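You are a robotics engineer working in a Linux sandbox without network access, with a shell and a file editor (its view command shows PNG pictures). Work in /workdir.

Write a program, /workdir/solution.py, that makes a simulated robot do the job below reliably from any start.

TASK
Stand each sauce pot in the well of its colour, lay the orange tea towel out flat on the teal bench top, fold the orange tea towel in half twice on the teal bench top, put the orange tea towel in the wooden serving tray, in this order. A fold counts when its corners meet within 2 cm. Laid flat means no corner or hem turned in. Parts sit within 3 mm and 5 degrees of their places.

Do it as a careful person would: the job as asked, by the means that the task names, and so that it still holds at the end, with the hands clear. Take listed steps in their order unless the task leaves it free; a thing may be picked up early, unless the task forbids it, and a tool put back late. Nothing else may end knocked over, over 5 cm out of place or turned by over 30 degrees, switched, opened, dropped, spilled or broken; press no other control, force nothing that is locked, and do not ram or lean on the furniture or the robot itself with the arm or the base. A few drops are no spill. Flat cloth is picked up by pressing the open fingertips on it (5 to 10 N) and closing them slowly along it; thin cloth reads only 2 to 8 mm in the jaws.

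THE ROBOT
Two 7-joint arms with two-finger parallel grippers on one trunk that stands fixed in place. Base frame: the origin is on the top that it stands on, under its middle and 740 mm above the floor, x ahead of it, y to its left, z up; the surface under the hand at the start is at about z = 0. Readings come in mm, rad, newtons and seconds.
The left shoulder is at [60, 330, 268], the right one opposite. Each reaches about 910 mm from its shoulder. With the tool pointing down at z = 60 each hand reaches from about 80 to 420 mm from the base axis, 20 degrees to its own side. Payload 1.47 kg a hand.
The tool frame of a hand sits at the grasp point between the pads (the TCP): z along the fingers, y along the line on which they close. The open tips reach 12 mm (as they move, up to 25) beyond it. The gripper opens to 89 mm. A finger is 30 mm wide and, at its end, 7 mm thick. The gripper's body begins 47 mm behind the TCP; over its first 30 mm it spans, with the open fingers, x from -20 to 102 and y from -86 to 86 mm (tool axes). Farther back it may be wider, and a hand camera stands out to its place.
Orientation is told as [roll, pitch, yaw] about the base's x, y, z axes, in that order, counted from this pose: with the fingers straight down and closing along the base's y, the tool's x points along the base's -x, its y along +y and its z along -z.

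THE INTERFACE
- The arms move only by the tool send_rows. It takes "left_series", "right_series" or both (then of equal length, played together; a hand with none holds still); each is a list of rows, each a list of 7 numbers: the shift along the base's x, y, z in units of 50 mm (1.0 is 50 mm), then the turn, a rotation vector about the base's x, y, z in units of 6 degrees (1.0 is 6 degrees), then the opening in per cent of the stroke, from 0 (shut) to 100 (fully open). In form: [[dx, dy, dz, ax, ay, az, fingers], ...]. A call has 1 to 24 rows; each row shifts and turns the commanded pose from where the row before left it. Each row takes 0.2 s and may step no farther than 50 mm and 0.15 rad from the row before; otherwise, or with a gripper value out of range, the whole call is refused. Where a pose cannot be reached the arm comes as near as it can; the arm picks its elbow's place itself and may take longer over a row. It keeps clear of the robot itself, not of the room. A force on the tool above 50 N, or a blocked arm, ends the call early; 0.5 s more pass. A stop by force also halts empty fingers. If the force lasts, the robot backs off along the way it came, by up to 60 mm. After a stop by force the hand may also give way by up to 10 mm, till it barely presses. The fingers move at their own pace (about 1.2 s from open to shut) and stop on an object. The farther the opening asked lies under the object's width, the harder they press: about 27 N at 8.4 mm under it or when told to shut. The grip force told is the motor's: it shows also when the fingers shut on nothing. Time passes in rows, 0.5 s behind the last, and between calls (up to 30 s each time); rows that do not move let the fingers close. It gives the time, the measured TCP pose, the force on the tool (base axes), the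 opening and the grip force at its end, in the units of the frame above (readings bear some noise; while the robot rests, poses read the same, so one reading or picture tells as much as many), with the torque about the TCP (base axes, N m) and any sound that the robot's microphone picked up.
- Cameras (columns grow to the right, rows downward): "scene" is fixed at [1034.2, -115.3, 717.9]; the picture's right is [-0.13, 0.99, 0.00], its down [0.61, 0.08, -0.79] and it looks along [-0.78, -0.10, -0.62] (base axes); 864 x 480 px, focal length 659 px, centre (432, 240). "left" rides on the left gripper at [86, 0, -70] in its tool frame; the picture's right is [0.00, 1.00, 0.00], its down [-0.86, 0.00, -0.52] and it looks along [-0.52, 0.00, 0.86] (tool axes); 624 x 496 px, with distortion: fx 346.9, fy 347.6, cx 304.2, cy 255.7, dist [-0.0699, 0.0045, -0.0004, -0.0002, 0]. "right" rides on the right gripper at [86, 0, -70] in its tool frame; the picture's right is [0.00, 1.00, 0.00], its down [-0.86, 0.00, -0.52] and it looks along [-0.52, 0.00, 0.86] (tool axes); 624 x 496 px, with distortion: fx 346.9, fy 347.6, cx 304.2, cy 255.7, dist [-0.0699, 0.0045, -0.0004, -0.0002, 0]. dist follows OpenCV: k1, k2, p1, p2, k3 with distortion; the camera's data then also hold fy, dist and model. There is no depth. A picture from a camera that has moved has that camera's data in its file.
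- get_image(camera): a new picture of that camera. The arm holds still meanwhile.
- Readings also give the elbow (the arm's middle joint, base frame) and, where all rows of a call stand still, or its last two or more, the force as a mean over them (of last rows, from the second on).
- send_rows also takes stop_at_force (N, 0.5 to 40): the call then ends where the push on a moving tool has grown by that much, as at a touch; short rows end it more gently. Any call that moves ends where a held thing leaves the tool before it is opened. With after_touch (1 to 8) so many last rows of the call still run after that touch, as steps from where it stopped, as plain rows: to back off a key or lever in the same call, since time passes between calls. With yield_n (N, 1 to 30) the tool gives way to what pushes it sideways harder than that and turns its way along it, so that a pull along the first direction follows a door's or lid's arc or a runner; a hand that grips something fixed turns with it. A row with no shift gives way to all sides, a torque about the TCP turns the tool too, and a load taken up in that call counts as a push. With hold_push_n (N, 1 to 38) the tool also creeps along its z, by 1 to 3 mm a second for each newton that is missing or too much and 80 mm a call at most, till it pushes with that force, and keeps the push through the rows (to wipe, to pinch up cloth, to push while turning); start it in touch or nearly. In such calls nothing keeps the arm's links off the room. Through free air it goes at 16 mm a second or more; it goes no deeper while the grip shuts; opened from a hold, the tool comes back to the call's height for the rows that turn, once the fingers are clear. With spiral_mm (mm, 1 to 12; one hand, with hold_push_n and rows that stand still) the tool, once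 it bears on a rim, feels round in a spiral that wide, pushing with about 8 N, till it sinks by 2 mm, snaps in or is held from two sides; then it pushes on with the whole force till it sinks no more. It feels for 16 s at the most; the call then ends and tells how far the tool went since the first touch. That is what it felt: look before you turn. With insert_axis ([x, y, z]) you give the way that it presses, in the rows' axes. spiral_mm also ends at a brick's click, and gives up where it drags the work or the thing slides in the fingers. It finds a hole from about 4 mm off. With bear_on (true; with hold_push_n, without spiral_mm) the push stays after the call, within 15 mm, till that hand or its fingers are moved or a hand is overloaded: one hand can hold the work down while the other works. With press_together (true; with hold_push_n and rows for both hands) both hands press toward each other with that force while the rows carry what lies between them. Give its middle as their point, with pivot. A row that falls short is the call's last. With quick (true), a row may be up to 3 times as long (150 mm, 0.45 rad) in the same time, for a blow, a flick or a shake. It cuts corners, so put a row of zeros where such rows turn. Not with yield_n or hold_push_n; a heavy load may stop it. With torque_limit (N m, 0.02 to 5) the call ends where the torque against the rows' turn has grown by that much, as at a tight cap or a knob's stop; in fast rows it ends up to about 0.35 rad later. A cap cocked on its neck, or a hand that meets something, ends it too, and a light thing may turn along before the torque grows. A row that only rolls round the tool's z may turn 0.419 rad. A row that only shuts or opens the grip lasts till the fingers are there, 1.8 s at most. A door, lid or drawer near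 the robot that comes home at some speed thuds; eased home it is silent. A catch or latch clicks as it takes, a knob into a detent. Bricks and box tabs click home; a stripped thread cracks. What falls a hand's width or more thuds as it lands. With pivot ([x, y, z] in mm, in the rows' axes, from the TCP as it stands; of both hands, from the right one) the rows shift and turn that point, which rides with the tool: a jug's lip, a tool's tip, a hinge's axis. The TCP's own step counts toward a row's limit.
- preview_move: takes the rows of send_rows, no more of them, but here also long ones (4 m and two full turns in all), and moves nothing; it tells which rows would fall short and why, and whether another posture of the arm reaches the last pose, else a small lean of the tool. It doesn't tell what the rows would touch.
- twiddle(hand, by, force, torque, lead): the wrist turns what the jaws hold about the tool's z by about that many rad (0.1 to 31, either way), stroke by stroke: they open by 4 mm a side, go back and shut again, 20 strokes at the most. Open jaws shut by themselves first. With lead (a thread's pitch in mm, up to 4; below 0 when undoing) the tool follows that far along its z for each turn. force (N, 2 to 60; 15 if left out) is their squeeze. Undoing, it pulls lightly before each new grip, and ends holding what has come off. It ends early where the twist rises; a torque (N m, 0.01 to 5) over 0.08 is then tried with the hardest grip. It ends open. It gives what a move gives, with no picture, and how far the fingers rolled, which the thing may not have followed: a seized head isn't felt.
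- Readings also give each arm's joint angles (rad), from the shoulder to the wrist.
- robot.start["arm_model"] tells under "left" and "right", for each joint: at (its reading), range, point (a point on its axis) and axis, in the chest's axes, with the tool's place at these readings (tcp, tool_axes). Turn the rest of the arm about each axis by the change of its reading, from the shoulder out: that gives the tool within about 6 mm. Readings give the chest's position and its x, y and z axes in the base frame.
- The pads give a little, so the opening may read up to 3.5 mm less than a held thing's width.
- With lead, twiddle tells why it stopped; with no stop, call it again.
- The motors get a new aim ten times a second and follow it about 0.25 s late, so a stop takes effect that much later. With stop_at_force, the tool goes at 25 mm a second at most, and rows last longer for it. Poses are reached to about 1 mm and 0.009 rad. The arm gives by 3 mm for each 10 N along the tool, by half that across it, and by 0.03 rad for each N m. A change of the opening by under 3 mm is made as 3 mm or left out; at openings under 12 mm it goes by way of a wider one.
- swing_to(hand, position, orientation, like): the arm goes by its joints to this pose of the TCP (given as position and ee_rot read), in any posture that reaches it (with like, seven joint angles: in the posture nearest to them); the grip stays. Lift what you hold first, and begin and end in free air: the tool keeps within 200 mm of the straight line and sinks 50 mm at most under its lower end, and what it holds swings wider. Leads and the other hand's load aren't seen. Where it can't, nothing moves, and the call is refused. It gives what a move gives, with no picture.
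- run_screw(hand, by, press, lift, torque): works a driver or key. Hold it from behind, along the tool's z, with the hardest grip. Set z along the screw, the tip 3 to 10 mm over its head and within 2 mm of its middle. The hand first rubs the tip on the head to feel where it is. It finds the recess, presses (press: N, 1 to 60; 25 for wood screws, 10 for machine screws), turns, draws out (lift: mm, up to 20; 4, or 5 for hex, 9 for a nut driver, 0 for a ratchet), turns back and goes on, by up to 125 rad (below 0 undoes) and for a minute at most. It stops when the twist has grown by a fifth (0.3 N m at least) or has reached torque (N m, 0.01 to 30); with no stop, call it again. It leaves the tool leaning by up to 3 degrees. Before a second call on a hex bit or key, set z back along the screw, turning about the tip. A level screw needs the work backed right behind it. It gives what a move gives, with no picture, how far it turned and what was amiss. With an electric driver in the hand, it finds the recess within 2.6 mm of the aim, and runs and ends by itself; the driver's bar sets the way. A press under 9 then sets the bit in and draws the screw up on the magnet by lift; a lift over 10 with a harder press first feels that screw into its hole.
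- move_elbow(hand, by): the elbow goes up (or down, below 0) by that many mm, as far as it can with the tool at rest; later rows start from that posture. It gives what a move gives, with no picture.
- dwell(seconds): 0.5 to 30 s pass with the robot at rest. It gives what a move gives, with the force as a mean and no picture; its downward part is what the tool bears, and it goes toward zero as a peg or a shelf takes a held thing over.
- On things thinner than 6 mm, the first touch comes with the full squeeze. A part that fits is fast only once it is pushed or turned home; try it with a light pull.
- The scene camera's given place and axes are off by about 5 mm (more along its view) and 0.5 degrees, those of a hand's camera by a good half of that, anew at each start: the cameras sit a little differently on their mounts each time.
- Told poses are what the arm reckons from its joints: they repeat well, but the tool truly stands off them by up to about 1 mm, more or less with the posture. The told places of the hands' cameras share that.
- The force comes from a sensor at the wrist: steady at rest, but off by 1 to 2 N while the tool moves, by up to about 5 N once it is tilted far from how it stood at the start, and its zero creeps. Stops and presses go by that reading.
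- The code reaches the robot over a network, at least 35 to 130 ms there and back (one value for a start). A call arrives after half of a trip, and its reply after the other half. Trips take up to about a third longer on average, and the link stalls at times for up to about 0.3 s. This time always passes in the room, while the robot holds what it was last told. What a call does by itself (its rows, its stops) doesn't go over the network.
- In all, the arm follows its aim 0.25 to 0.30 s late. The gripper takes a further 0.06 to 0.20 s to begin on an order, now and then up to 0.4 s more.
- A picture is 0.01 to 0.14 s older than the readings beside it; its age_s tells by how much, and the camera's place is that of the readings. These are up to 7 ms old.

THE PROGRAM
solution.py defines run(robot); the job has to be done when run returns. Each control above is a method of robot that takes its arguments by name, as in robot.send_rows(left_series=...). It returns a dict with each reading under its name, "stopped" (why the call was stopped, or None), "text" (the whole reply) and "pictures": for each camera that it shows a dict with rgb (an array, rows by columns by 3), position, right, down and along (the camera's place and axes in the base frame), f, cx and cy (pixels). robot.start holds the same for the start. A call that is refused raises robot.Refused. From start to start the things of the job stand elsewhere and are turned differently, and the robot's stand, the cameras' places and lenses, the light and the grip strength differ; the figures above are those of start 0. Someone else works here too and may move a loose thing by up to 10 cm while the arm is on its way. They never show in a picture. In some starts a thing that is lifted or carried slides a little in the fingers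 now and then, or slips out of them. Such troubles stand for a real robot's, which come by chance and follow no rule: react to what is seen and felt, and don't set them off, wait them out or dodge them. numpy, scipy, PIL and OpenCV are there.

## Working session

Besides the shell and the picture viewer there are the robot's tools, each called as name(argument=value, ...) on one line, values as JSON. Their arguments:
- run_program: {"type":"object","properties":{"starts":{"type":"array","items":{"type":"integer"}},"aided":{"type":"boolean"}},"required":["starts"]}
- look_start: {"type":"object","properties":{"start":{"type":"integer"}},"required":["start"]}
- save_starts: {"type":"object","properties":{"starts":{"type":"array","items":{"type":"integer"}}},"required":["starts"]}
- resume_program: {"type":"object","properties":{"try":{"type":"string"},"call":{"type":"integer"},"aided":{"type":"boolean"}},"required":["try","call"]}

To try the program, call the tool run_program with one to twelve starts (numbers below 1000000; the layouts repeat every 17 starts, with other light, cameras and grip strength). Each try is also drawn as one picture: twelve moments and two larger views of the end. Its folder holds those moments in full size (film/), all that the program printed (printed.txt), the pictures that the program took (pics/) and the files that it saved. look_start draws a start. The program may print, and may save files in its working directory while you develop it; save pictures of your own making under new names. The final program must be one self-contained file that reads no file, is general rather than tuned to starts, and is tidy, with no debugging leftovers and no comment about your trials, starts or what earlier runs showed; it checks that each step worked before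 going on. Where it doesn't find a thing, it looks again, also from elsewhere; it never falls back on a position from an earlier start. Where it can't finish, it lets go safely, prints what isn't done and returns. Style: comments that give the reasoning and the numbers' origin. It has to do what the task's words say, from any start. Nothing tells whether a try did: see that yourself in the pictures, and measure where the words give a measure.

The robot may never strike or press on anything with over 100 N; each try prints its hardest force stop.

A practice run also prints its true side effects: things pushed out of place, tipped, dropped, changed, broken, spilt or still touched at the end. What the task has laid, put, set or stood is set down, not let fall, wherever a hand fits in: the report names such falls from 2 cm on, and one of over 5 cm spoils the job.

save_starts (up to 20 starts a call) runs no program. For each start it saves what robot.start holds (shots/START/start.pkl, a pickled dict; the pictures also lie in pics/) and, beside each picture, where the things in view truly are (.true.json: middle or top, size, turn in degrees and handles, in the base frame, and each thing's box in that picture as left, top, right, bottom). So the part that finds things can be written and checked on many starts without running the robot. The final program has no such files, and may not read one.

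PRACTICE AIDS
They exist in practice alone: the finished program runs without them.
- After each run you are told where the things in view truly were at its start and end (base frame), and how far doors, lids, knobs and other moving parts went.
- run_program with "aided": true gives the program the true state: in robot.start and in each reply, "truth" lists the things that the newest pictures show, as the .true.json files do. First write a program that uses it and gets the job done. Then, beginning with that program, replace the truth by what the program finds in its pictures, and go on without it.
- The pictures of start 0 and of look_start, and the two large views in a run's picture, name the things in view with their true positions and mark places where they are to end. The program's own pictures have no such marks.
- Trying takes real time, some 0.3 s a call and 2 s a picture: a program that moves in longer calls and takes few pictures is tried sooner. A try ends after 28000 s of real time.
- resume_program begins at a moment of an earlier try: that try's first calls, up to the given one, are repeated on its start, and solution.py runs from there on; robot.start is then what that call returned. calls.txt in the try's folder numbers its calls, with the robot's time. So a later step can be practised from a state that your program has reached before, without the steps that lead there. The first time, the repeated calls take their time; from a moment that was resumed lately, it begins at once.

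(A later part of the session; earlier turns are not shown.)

```bash
cd /workdir; ls; ls dev; wc -l dev/*.py; cat dev/b.sh; cat dev/p0_core.py
```

```text
dev
pics
runs
shots
solution.py
start0
v
b.sh
base0.py
c1.py
c2.py
c3.py
c4.py
c5.py
dbg.py
e1.py
e2.py
e3.py
lay.py
mock.py
mont.py
p0_core.py
p1_see.py
p2_room.py
p3_pots.py
t1.py
t2.py
t3.py
t4.py
t5.py
t6.py
tl.py
top.py
   44 dev/base0.py
   35 dev/c1.py
   42 dev/c2.py
   27 dev/c3.py
   17 dev/c4.py
   11 dev/c5.py
   21 dev/dbg.py
   38 dev/e1.py
   30 dev/e2.py
    6 dev/e3.py
   23 dev/lay.py
   67 dev/mock.py
   15 dev/mont.py
  287 dev/p0_core.py
  195 dev/p1_see.py
  161 dev/p2_room.py
  248 dev/p3_pots.py
   48 dev/t1.py
   46 dev/t2.py
   19 dev/t3.py
   37 dev/t4.py
   34 dev/t5.py
   15 dev/t6.py
   48 dev/tl.py
   21 dev/top.py
 1535 total
cd /workdir; cat dev/p0_core.py dev/p1_see.py dev/p2_room.py dev/p3_pots.py dev/dbg.py "$@" > solution.py; python3 -c "import ast;ast.parse(open('solution.py').read())"; date
import itertools
from functools import cached_property

import cv2
import numpy as np
from scipy import ndimage, optimize, signal
from scipy.spatial.transform import Rotation

HANDS = ("left", "right")
UP = np.array([0.0, 0.0, 1.0])
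TOOL_DOWN = np.diag([-1.0, 1.0, -1.0])   # tool axes at roll = pitch = yaw = 0
TEAL = np.array([0.345, 0.51, 0.51])     # the bench's colour in a neutral picture
STROKE = 89.0                            # mm between the fully open fingers


class GiveUp(Exception):
    """A step cannot be finished; the message says what is not done."""


# ----------------------------------------------------------------- geometry

def unit(v):
    return np.asarray(v, float) / max(np.linalg.norm(v), 1e-9)


def dist(a, b):
    return float(np.linalg.norm(np.subtract(a, b)))


def heading(v):
    return float(np.degrees(np.arctan2(v[1], v[0])))


def direction(degrees):
    return np.stack([np.cos(np.radians(degrees)), np.sin(np.radians(degrees))], axis=-1)


def left_of(v):
    return np.stack([-v[..., 1], v[..., 0]], axis=-1)


def wrap(degrees):
    return (degrees + 180.0) % 360.0 - 180.0


def at(xy, z):
    """Points from their x, y (any further coordinate is dropped) and a height."""
    xy = np.asarray(xy, float)[..., :2]
    return np.concatenate([xy, np.broadcast_to(z, xy.shape[:-1])[..., None]], axis=-1)


def climb(score, start, span):
    """The best point of `score` within `span` of `start`, by ever finer grids."""
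    square = np.array(list(itertools.product(range(-6, 7), repeat=2)), float)
    for step in (span / 6, span / 24, span / 96):
        places = start + step * square
        scores = score(places)
        start = places[scores.argmax()]
    return start, float(scores.max())


class Pose:
    """A tool pose: the TCP, the yaw and the lean, in degrees. The camera sits on the
    side opposite to direction(yaw) and looks that way. The lean tells how far the
    fingers point away from straight down: toward direction(yaw), and to its left."""

    def __init__(self, p, yaw, lean=(0.0, 0.0)):
        self.p, self.yaw, self.lean = np.array(p, float), float(yaw), np.array(lean, float)

    @classmethod
    def leaning(cls, p, yaw, level):
        """The same, with the lean given as a vector in the base's x and y."""
        return cls(p, yaw, (np.dot(level, direction(yaw)), np.dot(level, direction(yaw + 90))))

    @classmethod
    def of(cls, p, axes):
        level = np.degrees(np.arccos(np.clip(-axes[2, 2], -1, 1))) * unit(axes[:2, 2])
        upright = (cls(p, 0.0, level).axes @ TOOL_DOWN).T @ axes
        return cls.leaning(p, heading(-upright[:2, 0]), level)

    @property
    def axes(self):
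        tilt = Rotation.from_rotvec([self.lean[1], -self.lean[0], 0.0], degrees=True)
        return (Rotation.from_euler("z", self.yaw, degrees=True) * tilt).as_matrix() @ TOOL_DOWN

    def moved(self, shift):
        return Pose(self.p + shift, self.yaw, self.lean)

    def to(self, p):
        return Pose(p, self.yaw, self.lean)

    def toward(self, other, s):
        return Pose(self.p + s * (other.p - self.p), self.yaw + s * (other.yaw - self.yaw),
                    self.lean + s * (other.lean - self.lean))


class View:
    """One picture with its camera model."""

    def __init__(self, picture, mount=np.zeros(6)):
        self.picture = picture
        self.rgb = np.ascontiguousarray(picture["rgb"])
        told = np.array([picture[k] for k in ("right", "down", "along")], float).T
        # `mount` is how far the camera truly sits off its told place, in its own axes.
        self.origin = np.array(picture["position"], float) + told @ mount[:3]
        self.axes = told @ Rotation.from_rotvec(mount[3:], degrees=True).as_matrix()
        self.K = np.array([[picture["f"], 0, picture["cx"]],
                           [0, picture.get("fy", picture["f"]), picture["cy"]], [0, 0, 1.0]])
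        self.lens = np.array(picture.get("dist", np.zeros(5)), float)

    def project(self, points):
        """Pixels of base-frame points; far outside the picture for those not in front."""
        points = np.asarray(points, float)
        c = (points.reshape(-1, 3) - self.origin) @ self.axes
        x, y = (c[:, :2] / np.maximum(c[:, 2:], 1e-3)).T
        r2 = np.minimum(x * x + y * y, 3.0)   # the lens polynomial holds only in the picture
        k1, k2, p1, p2, k3 = self.lens[:5]
        radial = 1 + r2 * (k1 + r2 * (k2 + r2 * k3))
        u = x * radial + 2 * p1 * x * y + p2 * (r2 + 2 * x * x)
        v = y * radial + 2 * p2 * x * y + p1 * (r2 + 2 * y * y)
        pixels = np.c_[u, v] * self.K[[0, 1], [0, 1]] + self.K[:2, 2]
        pixels[c[:, 2] < 1] = -1e4
        return np.clip(pixels, -1e4, 1e4).reshape(points.shape[:-1] + (2,))

    def rays(self, pixels):
        flat = cv2.undistortPoints(np.asarray(pixels, float).reshape(-1, 1, 2), self.K, self.lens)
        rays = np.c_[flat.reshape(-1, 2), np.ones(len(flat))] @ self.axes.T
        return rays / np.linalg.norm(rays, axis=1, keepdims=True)

    def on_level(self, pixels, z):
        """x, y where the pixels' rays meet the level plane at height z."""
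        rays = self.rays(pixels)
        reach = (z - self.origin[2]) / np.minimum(rays[:, 2:], -1e-3)
        return (self.origin + rays * reach)[:, :2].reshape(np.shape(pixels))

    def sample(self, image, points):
        """The image's values at base-frame points; 0 outside the picture."""
        pixels = self.project(points).astype(np.float32)
        count = pixels.size // 2
        block = np.resize(pixels, (count // 1024 + 1, 1024, 2))   # remap limits a side's length
        values = cv2.remap(np.asarray(image, np.float32), block, None, cv2.INTER_LINEAR)
        return values.reshape(block.size // 2, -1)[:count].reshape(pixels.shape[:-1] + image.shape[2:])

    @cached_property
    def colour(self):
        """The picture, smoothed and scaled so that the bench has its usual teal:
        that takes out each camera's brightness and colour cast."""
        rgb = cv2.GaussianBlur(self.rgb.astype(np.float32) / 255.0, (0, 0), 0.7)
        h, s, v = cv2.split(cv2.cvtColor(rgb, cv2.COLOR_RGB2HSV))
        bench = (h > 140) & (h < 220) & (s > 0.15) & (v > 0.25)
        if bench.mean() < 0.02:
            return rgb
        return rgb * (TEAL / np.median(rgb[bench], axis=0)).astype(np.float32)

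    @cached_property
    def mask(self):
        """Pixels by material. Each limit lies between the hues of the balanced
        materials: chilli 5, towel 24, wood 33, mango 44, mint 109, bench 180."""
        h, s, v = cv2.split(cv2.cvtColor(self.colour, cv2.COLOR_RGB2HSV))
        return {"teal": (h > 150) & (h < 210) & (s > 0.14) & (v > 0.16),
                "red": ((h < 13) | (h > 345)) & (s > 0.42) & (v > 0.2),
                "yellow": (h > 38) & (h < 66) & (s > 0.46) & (v > 0.3),
                "green": (h > 90) & (h < 135) & (s > 0.28) & (v > 0.18),
                "white": (s < 0.13) & (v > 0.48),
                "wood": (h > 27) & (h < 38) & (s > 0.33) & (s < 0.56) & (v > 0.2),
                "orange": (h > 13) & (h < 29) & (s > 0.5) & (v > 0.2),
                "cloth": (h > 10) & (h < 70) & (s > 0.1) & (v > 0.42) | (h > 10) & (h < 40) & (s > 0.33) & (v > 0.15),
                "dark": (s < 0.2) & (v < 0.36)}


# ------------------------------------------------------------------- motion

class Arms:
    """Both arms: keeps the latest readings and turns way points into rows."""

    def __init__(self, robot):
        self.robot, self.now = robot, robot.start
        model = robot.start["arm_model"]
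        chest = np.array(robot.start["chest position"], float)
        self.shoulder = {h: chest + model[h]["point"][0] for h in HANDS}
        # The two arms count their joints about the upright in opposite senses.
        self.sense = {h: np.sign(model[h]["axis"][0][2]) for h in HANDS}
        self.gap = {h: float(robot.start[h + "_opening"]) for h in HANDS}
        self.mount = {camera: np.zeros(6) for camera in HANDS + ("scene",)}

    def note(self, reply):
        self.now = {**self.now, **reply}
        return reply

    def bearing(self, hand, p):
        return heading(np.subtract(p[:2], self.shoulder[hand][:2]))

    def twist(self, hand, pose):
        """The wrist's turn from the middle of its range, where the camera is on the
        side away from the shoulder. The joint ends at 175 degrees either way."""
        return wrap(pose.yaw - self.bearing(hand, pose.p) - 180.0)

    def pose(self, hand):
        """The measured pose, its yaw counted on through the wrist joint's turn."""
        axes = Rotation.from_euler("xyz", self.now[hand + "_ee_rot"]).as_matrix() @ TOOL_DOWN
        pose = Pose.of(self.now[hand + "_position"], axes)
        joint = -self.sense[hand] * np.degrees(self.now[hand + "_joint angles"][6])
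        near = self.bearing(hand, pose.p) + 180.0 + joint
        pose.yaw = near + wrap(pose.yaw - near)
        return pose

    def opening(self, hand):
        return float(self.now[hand + "_opening"])

    def force(self, hand):
        return np.array(self.now[hand + "_contact_force"], float)

    def rows(self, paths, step, row_turn=0.14):
        """Rows through the way points, the hands keeping in time with each other; the
        interface allows 50 mm and 0.15 rad a row. Every yaw is reached the way round
        that does not cross the wrist's stop."""
        paths = {h: [p] if isinstance(p, Pose) else list(p) for h, p in paths.items()}
        here = {h: self.pose(h) for h in paths}
        series = {h: [] for h in paths}
        for k in range(max(map(len, paths.values()))):
            there, count = {}, 1
            for h, path in paths.items():
                goal = path[min(k, len(path) - 1)]
                yaw = self.bearing(h, goal.p) + 180.0 + self.twist(h, goal)
                there[h] = Pose(goal.p, yaw, goal.lean)
                turn = np.radians(np.hypot(yaw - here[h].yaw, dist(goal.lean, here[h].lean)))
                count = max(count, int(np.ceil(dist(goal.p, here[h].p) / step)),
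                            int(np.ceil(turn / row_turn)))
            for h in paths:
                way = [here[h].toward(there[h], s) for s in np.linspace(0, 1, count + 1)]
                for a, b in zip(way, way[1:]):
                    turn = Rotation.from_matrix(b.axes @ a.axes.T).as_rotvec(degrees=True)
                    series[h].append([*((b.p - a.p) / 50.0), *(turn / 6.0), self.percent(h)])
            here = there
        return {h: np.array(rows).tolist() for h, rows in series.items()}

    def percent(self, hand):
        return float(np.clip(100.0 * self.gap[hand] / STROKE, 0.0, 100.0))

    def send(self, series, **options):
        """Plays rows, 24 to a call; returns why they were stopped, or None."""
        for k in range(0, max(map(len, series.values())), 24):
            part = {h + "_series": rows[k:k + 24] for h, rows in series.items()}
            stopped = self.note(self.robot.send_rows(**part, **options))["stopped"]
            if stopped:
                return stopped
        return None

    def move(self, paths, step=48.0, **options):
        return self.send(self.rows(paths, step), **options)

    def reaches(self, paths):
        """Asks the robot whether it could follow these way points from where it is."""
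        series = self.rows(paths, step=400.0, row_turn=1.5)
        try:
            reply = self.robot.preview_move(**{h + "_series": r for h, r in series.items()})
        except self.robot.Refused:
            return False
        return "short" not in reply["text"]

    def off(self, hand, goal):
        """How far the hand is from a pose, in mm; a degree counts as a millimetre."""
        here = self.pose(hand)
        turn = Rotation.from_matrix(goal.axes @ here.axes.T).magnitude()
        return dist(here.p, goal.p) + float(np.degrees(turn))

    def settle(self, hand, goal):
        """A move ends up to 1 mm off its aim; a short step takes most of that out."""
        for _ in range(2):
            if self.off(hand, goal) > 0.6:
                self.move({hand: goal})

    def grip(self, gaps):
        self.gap.update(gaps)
        return self.send({h: [[0.0] * 6 + [self.percent(h)]] for h in gaps})

    def look(self, camera):
        reply = self.note(self.robot.get_image(camera=camera))
        return View(reply["pictures"][camera], self.mount[camera])

    def swing(self, hand, pose):
        """Goes by the joints to a plain posture: elbow up, wrist near its middle."""
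        turn = self.sense[hand] * np.radians([self.bearing(hand, pose.p), -self.twist(hand, pose)])
        like = [turn[0], -0.2, 0.0, 1.9, 0.0, 1.4, turn[1]]
        angles = Rotation.from_matrix(pose.axes @ TOOL_DOWN.T).as_euler("xyz")
        self.note(self.robot.swing_to(hand=hand, position=pose.p.tolist(),
                                      orientation=angles.tolist(), like=[float(a) for a in like]))
```

```bash
cd /workdir; cat dev/p1_see.py
```

```text
# ------------------------------------------------- finding the rigid things

# Sizes in mm, measured in the hand cameras' pictures.
POT_RADIUS, POT_HEIGHT = 17.3, 60.0
COLOURS = ("red", "white", "green", "yellow")
RIM_RADIUS, RIM_Z, WELL_PITCH = 21.0, 24.0, 48.0   # middle of the 4 mm wide rim
FLOOR_Z, WALL_Z = 6.0, 32.0                        # the tray's floor and wall top
BOX = np.array([194.0, 240.0])                     # the tray without the wells' shelf
ROW_OFFSET, SHELF_END = 156.0, 182.0               # wells and shelf, from the box's middle


class Grid:
    """Square cells on the bench; the rows run along x, the columns along y."""

    def __init__(self, low, high, cell):
        self.low, self.cell = np.array(low, float), cell
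        self.xy = np.stack(np.meshgrid(*(np.arange(a, b, cell) for a, b in zip(low, high)),
                                       indexing="ij"), axis=-1)

    def index(self, xy):
        return (np.asarray(xy, float) - self.low) / self.cell

    def place(self, index):
        return self.low + np.asarray(index, float) * self.cell

    def share(self, views, material, z):
        """For each cell, the share of the views seeing it that show the material."""
        shown, seen = 0.0, 0.3
        for view in views:
            shown = shown + view.sample(view.mask[material], at(self.xy, z))
            clear = view.mask[material] | ~(view.mask["dark"] | view.mask["white"])
            seen = seen + view.sample(clear, at(self.xy, z))
        return shown / seen


def outline(mask):
    """The outer contour of the mask's largest patch, as (column, row) points."""
    contours = cv2.findContours(mask.astype(np.uint8), cv2.RETR_EXTERNAL, cv2.CHAIN_APPROX_NONE)[0]
    return max(contours, key=cv2.contourArea)[:, 0] if contours else np.zeros((0, 2), np.int32)


def depth_in(polygon, points):
    """How far the points lie inside a convex, anticlockwise polygon; below 0 outside."""
    edges = np.roll(polygon, -1, axis=0) - polygon
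    inward = left_of(edges / np.linalg.norm(edges, axis=1, keepdims=True))
    return (np.asarray(points)[..., :2] @ inward.T - (polygon * inward).sum(axis=1)).min(axis=-1)


def rectangle(middle, yaw, size):
    signs = np.array([[-1, -1], [1, -1], [1, 1], [-1, 1]]) / 2
    return middle + signs * size @ direction([yaw, yaw + 90])


def find_bench(views):
    """The outline, anticlockwise, of as much of the bench top as the views show."""
    grid = Grid((-400, -1100), (800, 1100), 4.0)
    teal = ndimage.binary_closing(grid.share(views, "teal", 0.0) > 0.45, iterations=2)
    points = outline(ndimage.binary_opening(teal, iterations=3))
    if len(points) < 200:
        return None
    hull = cv2.convexHull(grid.place(points[:, ::-1]).astype(np.float32))
    return cv2.approxPolyDP(hull, 4.0, True)[:, 0].astype(float)


class Tray:
    """The middle of the tray's box and the direction from there to the row of wells."""

    def __init__(self, middle, yaw):
        self.middle, self.yaw = np.array(middle, float), float(yaw)

    @property
    def wells(self):
        along = WELL_PITCH * (np.arange(4)[:, None] - 1.5) * direction(self.yaw - 90)
        return self.middle + ROW_OFFSET * direction(self.yaw) + along

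    @property
    def footprint(self):
        middle = self.middle + (SHELF_END - BOX[1] / 2) / 2 * direction(self.yaw)
        return rectangle(middle, self.yaw, np.array([SHELF_END + BOX[1] / 2, BOX[0]]))

    def pattern(self, xy):
        """Weights for the points: wood on the box but not around it, colour on the wells."""
        local = (xy - self.middle) @ direction([self.yaw, self.yaw + 90]).T
        beyond = (np.abs(local) - BOX[::-1] / 2 + 2).max(axis=-1)
        wells = np.linalg.norm(xy[..., None, :] - self.wells, axis=-1).min(axis=-1) < RIM_RADIUS + 2
        inside = (beyond < 0) & (beyond > -22)
        around = (beyond > 0) & (beyond < 22) & (local[..., 0] < BOX[1] / 2)
        return inside / inside.sum() - around / around.sum(), wells / wells.sum()


def find_tray(views, bench):
    """Matches the tray's pattern over the whole bench, first coarsely in its turn."""
    grid = Grid(bench.min(axis=0), bench.max(axis=0), 3.0)
    wood = grid.share(views, "wood", WALL_Z / 2)
    tint = sum(grid.share(views, colour, RIM_Z) for colour in ("red", "green", "yellow"))
    patch = Grid((-210, -210), (211, 211), grid.cell).xy

    def match(yaw):
        weights = Tray((0, 0), yaw).pattern(patch)
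        score = sum(signal.correlate(image, w, "same", "fft") for image, w in zip((wood, tint), weights))
        return score.max(), yaw, np.unravel_index(score.argmax(), score.shape)

    coarse = max(map(match, np.arange(0.0, 360.0, 8.0)))[1]
    score, yaw, index = max(map(match, coarse + np.arange(-5.0, 5.5, 1.0)))
    return Tray(grid.place(index), yaw) if score > 0.55 else None


def rim_score(view, places):
    """A well's rim is a ring that is brighter than what lies just in and outside it."""
    bright = view.colour.max(axis=2)
    ring = direction(np.arange(0.0, 360.0, 7.5))
    inner, rim, outer = (view.sample(bright, at(places[:, None] + (RIM_RADIUS + d) * ring, RIM_Z))
                         for d in (-3.5, 0.0, 3.5))
    return np.minimum(rim - inner, rim - outer).clip(-0.03, 0.1).mean(axis=1)


def find_rims(view, tray):
    """The four rims' middles and scores (0.1 for a whole rim) near the tray's place.
    The row is fitted as a whole first, so that no rim is taken for its neighbour."""
    def row(yaw):
        spread = Tray((0, 0), yaw).wells - Tray((0, 0), yaw).wells.mean(axis=0)
        place, score = climb(lambda p: sum(rim_score(view, p + s) for s in spread),
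                             tray.wells.mean(axis=0), 12.0)
        return score, place + spread

    guess = max((row(tray.yaw + d) for d in (-3, -1.5, 0, 1.5, 3)), key=lambda r: r[0])[1]
    places, scores = zip(*(climb(lambda p: rim_score(view, p), g, 2.4) for g in guess))
    return np.array(places), np.array(scores)


def tray_from_rims(rims):
    yaw = heading((np.arange(4) - 1.5) @ rims) + 90
    return Tray(rims.mean(axis=0) - ROW_OFFSET * direction(yaw), yaw)


def rim_colours(view, rims):
    """The wells' colours in the row's order, each colour given out once."""
    points = at(rims[:, None] + RIM_RADIUS * direction(np.arange(0.0, 360.0, 10.0)), RIM_Z)
    votes = np.array([view.sample(view.mask[c], points).mean(axis=1) for c in COLOURS]).T
    return [COLOURS[k] for k in optimize.linear_sum_assignment(-votes)[1]]


def fit_mount(pictures, rims):
    """How far a hand camera sits off its told place, from the same row of rims seen
    with the hand turned several ways. The stated errors, 3 mm and 0.3 degrees, are
    the prior; a rim is found to about 0.3 mm."""
    pixels = [View(p).project(at(r, RIM_Z)) for p, r in zip(pictures, rims)]
    first = tray_from_rims(np.mean(rims, axis=0))

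    def misfit(x):
        wells = Tray(x[6:8], x[8]).wells
        off = [(View(p, x[:6]).on_level(u, RIM_Z) - wells) / 0.3 for p, u in zip(pictures, pixels)]
        return np.r_[np.ravel(off), x[:3] / 3.0, x[3:6] / 0.3]

    fit = optimize.least_squares(misfit, np.r_[np.zeros(6), first.middle, first.yaw], loss="soft_l1")
    return fit.x[:6], Tray(fit.x[6:8], fit.x[8]), 0.3 * float(np.std(fit.fun[:-6]))


def pot_outline(view, places, foot, grow):
    """Points on the outline of upright pots as this camera sees them, `grow` mm
    outside it: first 19 round the far half of the lid, then 8 down the sides."""
    away = places - view.origin[:2]
    turn = np.r_[np.linspace(-90, 90, 19), [90] * 4, [-90] * 4]
    height = np.r_[[POT_HEIGHT] * 19, [20, 30, 40, 50] * 2]
    outward = direction(np.degrees(np.arctan2(away[:, 1:], away[:, :1])) + turn)
    return at(places[:, None] + (POT_RADIUS + grow) * outward, foot + height)


def pot_score(view, colour, places, foot):
    """Near 1 where the lid and the sides have the colour and the surroundings have not."""
    lid = at(places[:, None] + np.r_[[[0, 0]], 11 * direction(np.arange(0.0, 360.0, 45.0))],
             foot + POT_HEIGHT)
    own, body = view.mask[colour], view.mask[colour] | view.mask["white"]   # white labels
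    inside = view.sample(body, pot_outline(view, places, foot, -5.0)).mean(axis=1)
    outside = view.sample(own, pot_outline(view, places, foot, 5.0)).mean(axis=1)
    return np.minimum(view.sample(own, lid).mean(axis=1), inside) - outside


def find_pot(view, colour, region, foot=0.0):
    """The best (score, place) for an upright pot among the points of `region`."""
    lid = view.sample(view.mask[colour], at(region, foot + POT_HEIGHT))
    places = region[lid > 0.5]
    if not len(places):
        return 0.0, None
    scores = pot_score(view, colour, places, foot)

    def contrast(p):
        inner, outer = (view.sample(view.colour, pot_outline(view, p, foot, g)) for g in (-0.9, 0.9))
        return np.linalg.norm(inner - outer, axis=2).clip(0, 0.35).mean(axis=1)

    best = places[scores > scores.max() - 0.02]
    best = best[np.linalg.norm(best - places[scores.argmax()], axis=1) < 10].mean(axis=0)
    return float(scores.max()), climb(contrast, best, 4.0)[0]
```

```bash
cd /workdir; cat dev/p2_room.py dev/p3_pots.py
```

```text
# ------------------------------------------------- keeping clear of the room

ELBOW_LIMIT = -85.0


def tip_length(gap):
    """How far the fingertips reach beyond the TCP. The fingers swing on 55 mm links:
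    12 mm when open and at most 25, as the interface says."""
    return np.sqrt(55.0 ** 2 - (35.5 - (STROKE - gap) / 2) ** 2) - 30.0


def hand_points(gap):
    """Points on the outside of the hand, in its tool frame."""
    tip, half = tip_length(gap), gap / 2
    blocks = [((-15, 0, 15), (half, half + 8), (tip, tip - 20)),       # pads
              ((-15, 15), (half + 20,), (tip - 42,)),                  # finger roots
              ((-20, 20), (half + 42,), (-47, -77)),                   # knuckles
              ((70, 86, 102), (0, 20), (-47, -90)),                    # camera
              ((-38, 38), (0, 55), (-80, -150)),                       # body
              ((-70,), (20,), (-85, -130)),                            # box on its back
              ((-45, 45), (25,), (-200, -260)), ((0,), (50,), (-200, -260))]   # wrist
    points = np.array([p for block in blocks for p in itertools.product(*block)], float)
    return np.r_[points, points * [1, -1, 1]]


class Room(Arms):
    """The arms together with what is known of the bench and the things on it."""

    def __init__(self, robot):
        super().__init__(robot)
        self.bench, self.tray, self.heap = None, None, None
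        self.pots = {}   # colour: (place, height of its foot)

    def posts(self, without=None):
        """Upright cylinders to keep off, as rows of x, y, radius, bottom, top."""
        posts = [(0, 0, 52, 0, 60), (20, 0, 40, 55, 112), (-70, 0, 40, 55, 112),
                 (-15, 0, 28, 0, 900)]                        # the mast between the arms
        for x, y, _ in self.shoulder.values():
            posts += [(x, y, 64, 0, 14), (x, y, 48, 0, 200), (x, y, 78, 190, 330)]
        posts += [(*place, POT_RADIUS, 0, foot + POT_HEIGHT)
                  for colour, (place, foot) in self.pots.items() if colour != without]
        return np.array(posts + ([self.heap] if self.heap else []), float)

    def room_at(self, points, without=None):
        """The least distance from the points to the posts and the tray."""
        posts, z = self.posts(without), points[:, 2:]
        aside = np.linalg.norm(points[:, None, :2] - posts[:, :2], axis=2) - posts[:, 2]
        room = np.max([aside, z - posts[:, 4], posts[:, 3] - z], axis=0).min()
        if self.tray is not None:
            room = min(room, np.maximum(-depth_in(self.tray.footprint, points), z[:, 0] - WALL_Z).min())
        return float(room)

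    def clearance(self, pose, gap, without=None):
        return self.room_at(pose.p + hand_points(gap) @ pose.axes.T, without)

    def wrist(self, hand, pose):
        """The wrist joint as seen from the shoulder. It lies 247 mm behind the TCP and
        76 mm to the side, in the upright plane of the arm (arm_model)."""
        along = pose.axes[:, 2]
        flange = pose.p - 247.0 * along - self.shoulder[hand]
        return flange + 76.0 * unit(np.cross(np.cross(UP, flange), along))

    def stretch(self, hand, pose):
        return float(np.linalg.norm(self.wrist(hand, pose)))

    def elbow_x(self, hand, pose):
        """The x of the elbow when it stands over the line from shoulder to wrist; the
        upper arm is 298 mm long and the forearm 351 mm (arm_model)."""
        wrist = self.wrist(hand, pose)
        span, level = np.linalg.norm(wrist), np.linalg.norm(wrist[:2])
        opened = np.arccos(np.clip((298.0 ** 2 + span ** 2 - 351.0 ** 2) / (2 * 298.0 * span), -1, 1))
        return self.shoulder[hand][0] + 298.0 * np.cos(np.arctan2(wrist[2], level) + opened) * wrist[0] / level

    def in_reach(self, hand, pose):
        """The arm spans 100 to 645 mm. Folded up, it pushes its elbow back toward the fence."""
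        return (125 < self.stretch(hand, pose) < 628 and abs(self.twist(hand, pose)) < 155
                and self.elbow_x(hand, pose) > ELBOW_LIMIT)

    def route(self, hand, start, goal, z=0.0):
        """Way points on an arc round the hand's own shoulder, at the height z or more:
        a straight line might pass too near the arm's foot (nearer than 190 mm)."""
        ends = [np.array([dist(p.p[:2], self.shoulder[hand][:2]), self.bearing(hand, p.p),
                          self.twist(hand, p), max(p.p[2], z), *p.lean]) for p in (start, goal)]
        legs = max(1, int(np.ceil(abs(ends[1][1] - ends[0][1]) / 28.0)))
        way = []
        for k in range(legs + 1):
            radius, bearing, twist, height, *lean = ends[0] + (ends[1] - ends[0]) * k / legs
            radius = max(radius, 190.0) if 0 < k < legs else radius
            place = self.shoulder[hand][:2] + radius * direction(bearing)
            way.append(Pose(at(place, height), bearing + 180 + twist, lean))
        return way[0 if start.p[2] < z - 3 else 1:] + ([goal] if goal.p[2] < z else [])

    def along(self, hand, start, way):
        """Poses every 30 mm or 15 degrees along the way points."""
        poses = []
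        for a, b in zip([start] + way, way):
            a, b = (Pose(p.p, self.bearing(hand, p.p) + 180 + self.twist(hand, p), p.lean) for p in (a, b))
            count = int(max(dist(a.p, b.p) / 30, abs(a.yaw - b.yaw) / 15)) + 2
            poses += [a.toward(b, s) for s in np.linspace(0, 1, count)[1:]]
        return poses

    def clear_route(self, hand, start, goal, gap, load=None, without=None):
        """The lowest route on which the hand, and the tool-frame points of its `load`,
        keep 12 mm off everything, or as much as they have at its ends; else None."""
        points = hand_points(gap) if load is None else np.r_[hand_points(gap), load]

        def room(pose):
            return self.room_at(pose.p + points @ pose.axes.T, without)

        need = min(12.0, room(start) - 1, room(goal) - 1)
        for z in (0.0, 115.0, 150.0, 190.0, 260.0):
            way = self.route(hand, start, goal, z)
            if all(room(p) > need for p in self.along(hand, start, way)):
                return way
        return None

    def travel(self, hand, goal, step=48.0, load=None, without=None):
        """Takes the hand to the goal if there is a way; tells whether it got there."""
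        if self.off(hand, goal) < 2:
            return True
        way = self.clear_route(hand, self.pose(hand), goal, self.gap[hand], load, without)
        if way is None or not self.reaches({hand: way}):
            return False
        return not self.move({hand: way}, step) and self.off(hand, goal) < 8

    def rest_pose(self, hand):
        """High up on the hand's own side, out of the other hand's way and view."""
        bearing = 48.0 * np.sign(self.shoulder[hand][1])
        return Pose(at(self.shoulder[hand][:2] + 400 * direction(bearing), 380), bearing + 180)

    def park(self, hand):
        goal = self.rest_pose(hand)
        if self.off(hand, goal) > 15 and not self.travel(hand, goal):
            here = self.pose(hand)
            self.move({hand: here.moved(-80 * here.axes[:, 2])})
            self.swing(hand, goal)

    def viewpoint(self, hand, target, distance, twist, lean=0.0):
        """A pose whose camera has the target at that distance, 18 degrees off the
        fingers' direction: in the upper part of the picture, clear of the fingers."""
        pose = Pose(np.zeros(3), self.bearing(hand, target) + 180 + twist, (lean, 0))
        sight = np.array([86.0, 0, -70]) + distance * np.array([-0.31, 0, 0.95])
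        return pose.to(target - pose.axes @ sight)

    def look_at(self, hand, target, distance, twists=(0, 50, -50, 100, -100), **route):
        """A picture of the target from the first viewpoint that the hand can take."""
        for lean, twist in itertools.product((0, 20, -20, -40), twists):
            pose = self.viewpoint(hand, target, distance, twist, lean)
            if (self.in_reach(hand, pose) and self.clearance(pose, self.gap[hand]) > 10
                    and self.travel(hand, pose, **route)):
                return self.look(hand)
        return None

    def nearer_hand(self, place):
        return min(HANDS, key=lambda h: dist(place[:2], self.shoulder[h][:2]))


def other(hand):
    return HANDS[1 - HANDS.index(hand)]


# ------------------------------------------------------------------ the pots

POT_GAP, RELEASE_GAP = 56.0, 45.0   # 10 mm a side to take a pot, 5 mm to let it go
GRASP_Z = 46.0                      # the pads' middle over the pot's foot: above the tray's wall
SURE = 0.8                          # pots score 0.85 or more, other patches 0.72 or less


def pot_pose(place, foot, yaw, lean):
    """The hand round a pot; the pads' middle lies 10 mm beyond the TCP. The hand leans
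    only about the line on which it closes, so the pads stay upright."""
    pose = Pose(np.zeros(3), yaw, (lean, 0))
    return pose.to(at(place, foot + GRASP_Z) - 10 * pose.axes[:, 2])


def pot_points(lean):
    """The foot of a held pot, in the tool frame."""
    pose = pot_pose(np.zeros(2), 0.0, 0.0, lean)
    return (at(POT_RADIUS * direction(np.arange(0.0, 360.0, 45.0)), 0.0) - pose.p) @ pose.axes


class PotJob(Room):
    """Surveys the bench and stands the pots in their wells."""

    def __init__(self, robot):
        super().__init__(robot)
        self.well_colours, self.calibrated = None, set()

    def overviews(self, back=False):
        """Pictures of the whole bench from 500 mm up, each hand sweeping its half;
        with `back`, from other places, which show what lies behind the arms' feet."""
        stations = ([(400, 50, 175, 14), (400, 330, 180, 14), (330, 570, 195, 14)] if not back else
                    [(260, 70, 150, 0), (470, 200, 180, -10), (140, 640, 235, 0)])
        views = []
        for pair in zip(stations, stations[::-1]):
            goals = {h: Pose((x, side * y, 430), side * yaw, (lean, 0))
                     for h, side, (x, y, yaw, lean) in zip(HANDS, (1, -1), pair)}
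            self.move({h: self.route(h, self.pose(h), goals[h]) for h in HANDS})
            views += [self.look(h) for h in HANDS]
        return views

    def survey(self):
        # The arms may start with the wrist near its stop, so they first swing to a plain
        # posture, the one farther out first so that the other finds room.
        for hand in sorted(HANDS, key=lambda h: -self.pose(h).p[1] * self.shoulder[h][1]):
            self.swing(hand, Pose((400, self.shoulder[hand][1], 430), 180, (14, 0)))
        views = []
        for back in (False, True):
            views += self.overviews(back)
            self.bench = find_bench(views)
            self.tray = None if self.bench is None else find_tray(views, self.bench)
            if self.tray is not None:
                self.note_heap(views)
                self.note_pots(views, COLOURS)
                if len(self.pots) == len(COLOURS):
                    return
        if self.tray is None:
            raise GiveUp("the tray was not found")

    def note_heap(self, views):
        self.heap = None

    def bench_places(self, step):
        places = Grid(self.bench.min(axis=0), self.bench.max(axis=0), step).xy.reshape(-1, 2)
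        return places[(depth_in(self.bench, places) > 0) & (depth_in(self.tray.footprint, places) < -8)]

    def note_pots(self, views, colours):
        region = self.bench_places(4.0)
        for colour in colours:
            self.pots.pop(colour, None)
            found = [f for f in (find_pot(v, colour, region) for v in views) if f[0] > SURE]
            if found:
                best = max(found, key=lambda f: f[0])[1]
                self.pots[colour] = np.median([p for _, p in found if dist(p, best) < 20], axis=0), 0.0

    def measure_wells(self, hand):
        """Finds the wells to about half a millimetre. The first time, three pictures with
        the hand turned three ways also tell how this hand's camera is mounted."""
        self.park(other(hand))
        self.gap[hand] = STROKE
        pictures, rims = [], []
        sides = [(-80, -55, -110), (0, 25, -25), (80, 55, 110)]
        if self.twist(hand, self.pose(hand)) > 0:
            sides.reverse()
        for twists in sides if hand not in self.calibrated else [(0, 50, -50, 100, -100)]:
            view = self.look_at(hand, at(self.tray.wells.mean(axis=0), RIM_Z), 235, twists)
            if view is None:
                continue
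            places, scores = find_rims(view, self.tray)
            LOG("rims", hand, places, scores)
            if scores.min() > 0.05:
                pictures.append(view.picture)
                rims.append(places)
                self.well_colours = rim_colours(view, places)
        if len(rims) > 1:
            self.mount[hand], self.tray, misfit = fit_mount(pictures, rims)
            LOG("mount", hand, self.mount[hand], misfit, self.tray.wells, self.well_colours)
            self.calibrated.add(hand)
        elif rims:
            self.tray = tray_from_rims(rims[0])
        return bool(rims)

    def holds(self, hand, colour, place, foot, lean, gap):
        """The best ways, with their costs, to have the hand round the pot at this place."""
        options = []
        for twist in np.arange(-150.0, 151.0, 10.0):
            pose = pot_pose(place, foot, self.bearing(hand, place) + 180 + twist, lean)
            above = self.approach(pose)
            if self.in_reach(hand, pose) and self.in_reach(hand, above):
                room = min(self.clearance(p, gap, colour) for p in (pose, pose.toward(above, 0.5), above))
                if room > 3:
                    options.append((abs(twist) / 60 + 25 / min(room, 25), pose))
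        return sorted(options, key=lambda o: o[0])[:8:3]

    @staticmethod
    def approach(pose):
        return pose.moved(-75 * pose.axes[:, 2])

    def plan(self, colour, place, foot, hands):
        """Finds a hand and its poses to take the pot from where it stands to the place."""
        plans = []
        for hand, lean in itertools.product(hands, (0, 15, -15, 30, -30, 42, -42)):
            takes = self.holds(hand, colour, *self.pots[colour], lean, POT_GAP)
            sets = self.holds(hand, colour, place, foot, lean, RELEASE_GAP) if takes else []
            plans += [(a + b + abs(lean) / 8 + max(self.stretch(hand, p) for p in (take, put)) / 300,
                       hand, take, put) for a, take in takes for b, put in sets]
        tried = dict.fromkeys(HANDS, 0)
        for _, hand, take, put in sorted(plans, key=lambda p: p[0]):
            up, over = take.moved(25 * UP), put.moved(30 * UP)
            way = self.clear_route(hand, self.pose(hand), self.approach(take), POT_GAP)
            carry = way and self.clear_route(hand, up, over, 35, pot_points(take.lean[0]), colour)
            if carry and tried[hand] < 8:
                tried[hand] += 1
                self.park(other(hand))
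                if self.reaches({hand: way + [take, up] + carry + [put, self.approach(put)]}):
                    return hand, take, put
        return None

    def relay_plan(self, colour, well):
        """Where no one grip serves both ends, the pot first goes to a free spot from which
        the hand nearer the well can take it with any lean."""
        last = self.nearer_hand(well)
        start = self.pots[colour][0]
        spots = [p for p in self.bench_places(30.0)
                 if 270 < dist(p, self.shoulder[last][:2]) < 540 and dist(p, start) > 60 and p[0] > 170
                 and depth_in(self.bench, p) > 70 and self.room_at(at(p, 10)[None], colour) > 55]
        for spot in sorted(spots, key=lambda p: dist(p, start) + 0.5 * dist(p, well))[:40:8]:
            plan = self.plan(colour, spot, 0.0, HANDS)
            if plan:
                return plan, spot
        return None, None

    def take_pot(self, colour, hand, take):
        """Looks once more from just above, since the pot may have been moved, and grips it."""
        self.gap[hand] = POT_GAP
        if not self.travel(hand, self.approach(take)):
            return False
        old, foot = self.pots[colour]
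        view = self.look(hand)
        score, place = find_pot(view, colour, Grid(old - 130, old + 130, 2.0).xy.reshape(-1, 2), foot)
        LOG("take", colour, hand, score, place, old)
        if score < SURE - 0.15 or (score < SURE and dist(place, old) > 15):
            del self.pots[colour]
            return False
        self.pots[colour] = place, foot
        if dist(place, old) > 15:
            return False
        take = pot_pose(place, foot, take.yaw, take.lean[0])
        if self.move({hand: [take.moved(-45 * take.axes[:, 2]), take]}, 25.0):
            self.move({hand: self.approach(take)})
            return False
        self.settle(hand, take)
        self.grip({hand: 0.0})
        LOG("gripped", self.opening(hand), self.pose(hand).p - take.p)
        if not self.has_pot(hand):
            self.grip({hand: POT_GAP})
            self.move({hand: self.approach(take)})
            del self.pots[colour]
            return False
        self.look(hand)
        self.move({hand: take.moved(25 * UP)}, 25.0)
        return True

    def has_pot(self, hand):
        return 29 < self.opening(hand) < 38

    def lower(self, hand, goal):
        """Sets the held pot down by touch; tells how far above the goal it came to rest."""
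        self.move({hand: goal.moved(-4 * UP)}, 5.0, stop_at_force=4.0)
        LOG("lowered", self.pose(hand).p - goal.p, self.force(hand), self.now["stopped"])
        return self.pose(hand).p[2] - goal.p[2]

    def let_go(self, hand):
        self.grip({hand: RELEASE_GAP})
        self.move({hand: self.approach(self.pose(hand))}, 30.0)

    def move_pot(self, colour, plan, place, into_well):
        hand, take, put = plan
        if not self.take_pot(colour, hand, take):
            return
        carry = dict(step=35.0, load=pot_points(take.lean[0]), without=colour)
        del self.pots[colour]
        if into_well:
            hover = put.moved(80 * UP + at(36 * direction(put.yaw), 0))
            if take.lean[0] != 0 or not self.travel(hand, hover, **carry):
                self.travel(hand, put.moved(70 * UP), **carry)
            view = self.look(hand)
            rim, score = climb(lambda p: rim_score(view, p), place, 8.0)
            LOG("rim", colour, rim - place, score, self.opening(hand))
            if score > 0.05:
                place = rim
            put = pot_pose(place, FLOOR_Z, put.yaw, take.lean[0])
            self.move({hand: [put.moved(70 * UP), put.moved(24 * UP)]}, 25.0)
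            self.settle(hand, put.moved(24 * UP))
            LOG("over", self.pose(hand).p - put.p, self.pose(hand).lean, TRUE(self, colour), place)
        else:
            self.travel(hand, put.moved(12 * UP), **carry)
        high = self.lower(hand, put)
        self.let_go(hand)
        self.pots[colour] = place, FLOOR_Z * into_well

    def stand_pots(self):
        self.measure_wells(self.nearer_hand(self.tray.wells.mean(axis=0)))
        for _ in range(20):
            todo = [c for c in COLOURS if c not in self.pots or self.pots[c][1] == 0]
            if not todo:
                return
            if any(c not in self.pots for c in todo):
                self.note_pots(self.overviews(), todo)
                continue
            wells = dict(zip(self.well_colours, self.tray.wells))
            # The well nearest to an arm's foot needs a leaning hand, so it is filled
            # while its neighbours are empty.
            colour = min(todo, key=lambda c: dist(wells[c], self.shoulder[self.nearer_hand(wells[c])][:2]))
            plan = self.plan(colour, wells[colour], FLOOR_Z, HANDS)
            LOG("plan", colour, plan and (plan[0], plan[1].p, plan[1].yaw, plan[1].lean, plan[2].yaw), self.now["time"])
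            if plan and plan[0] not in self.calibrated:
                self.measure_wells(plan[0])
                self.calibrated.add(plan[0])
            elif plan:
                self.move_pot(colour, plan, wells[colour], True)
            else:
                plan, spot = self.relay_plan(colour, wells[colour])
                LOG("relay", colour, plan and (plan[0], plan[1].p, plan[1].yaw, plan[1].lean, plan[2].yaw), spot)
                if plan is None:
                    raise GiveUp("no way to reach the %s pot" % colour)
                self.move_pot(colour, plan, spot, False)
```

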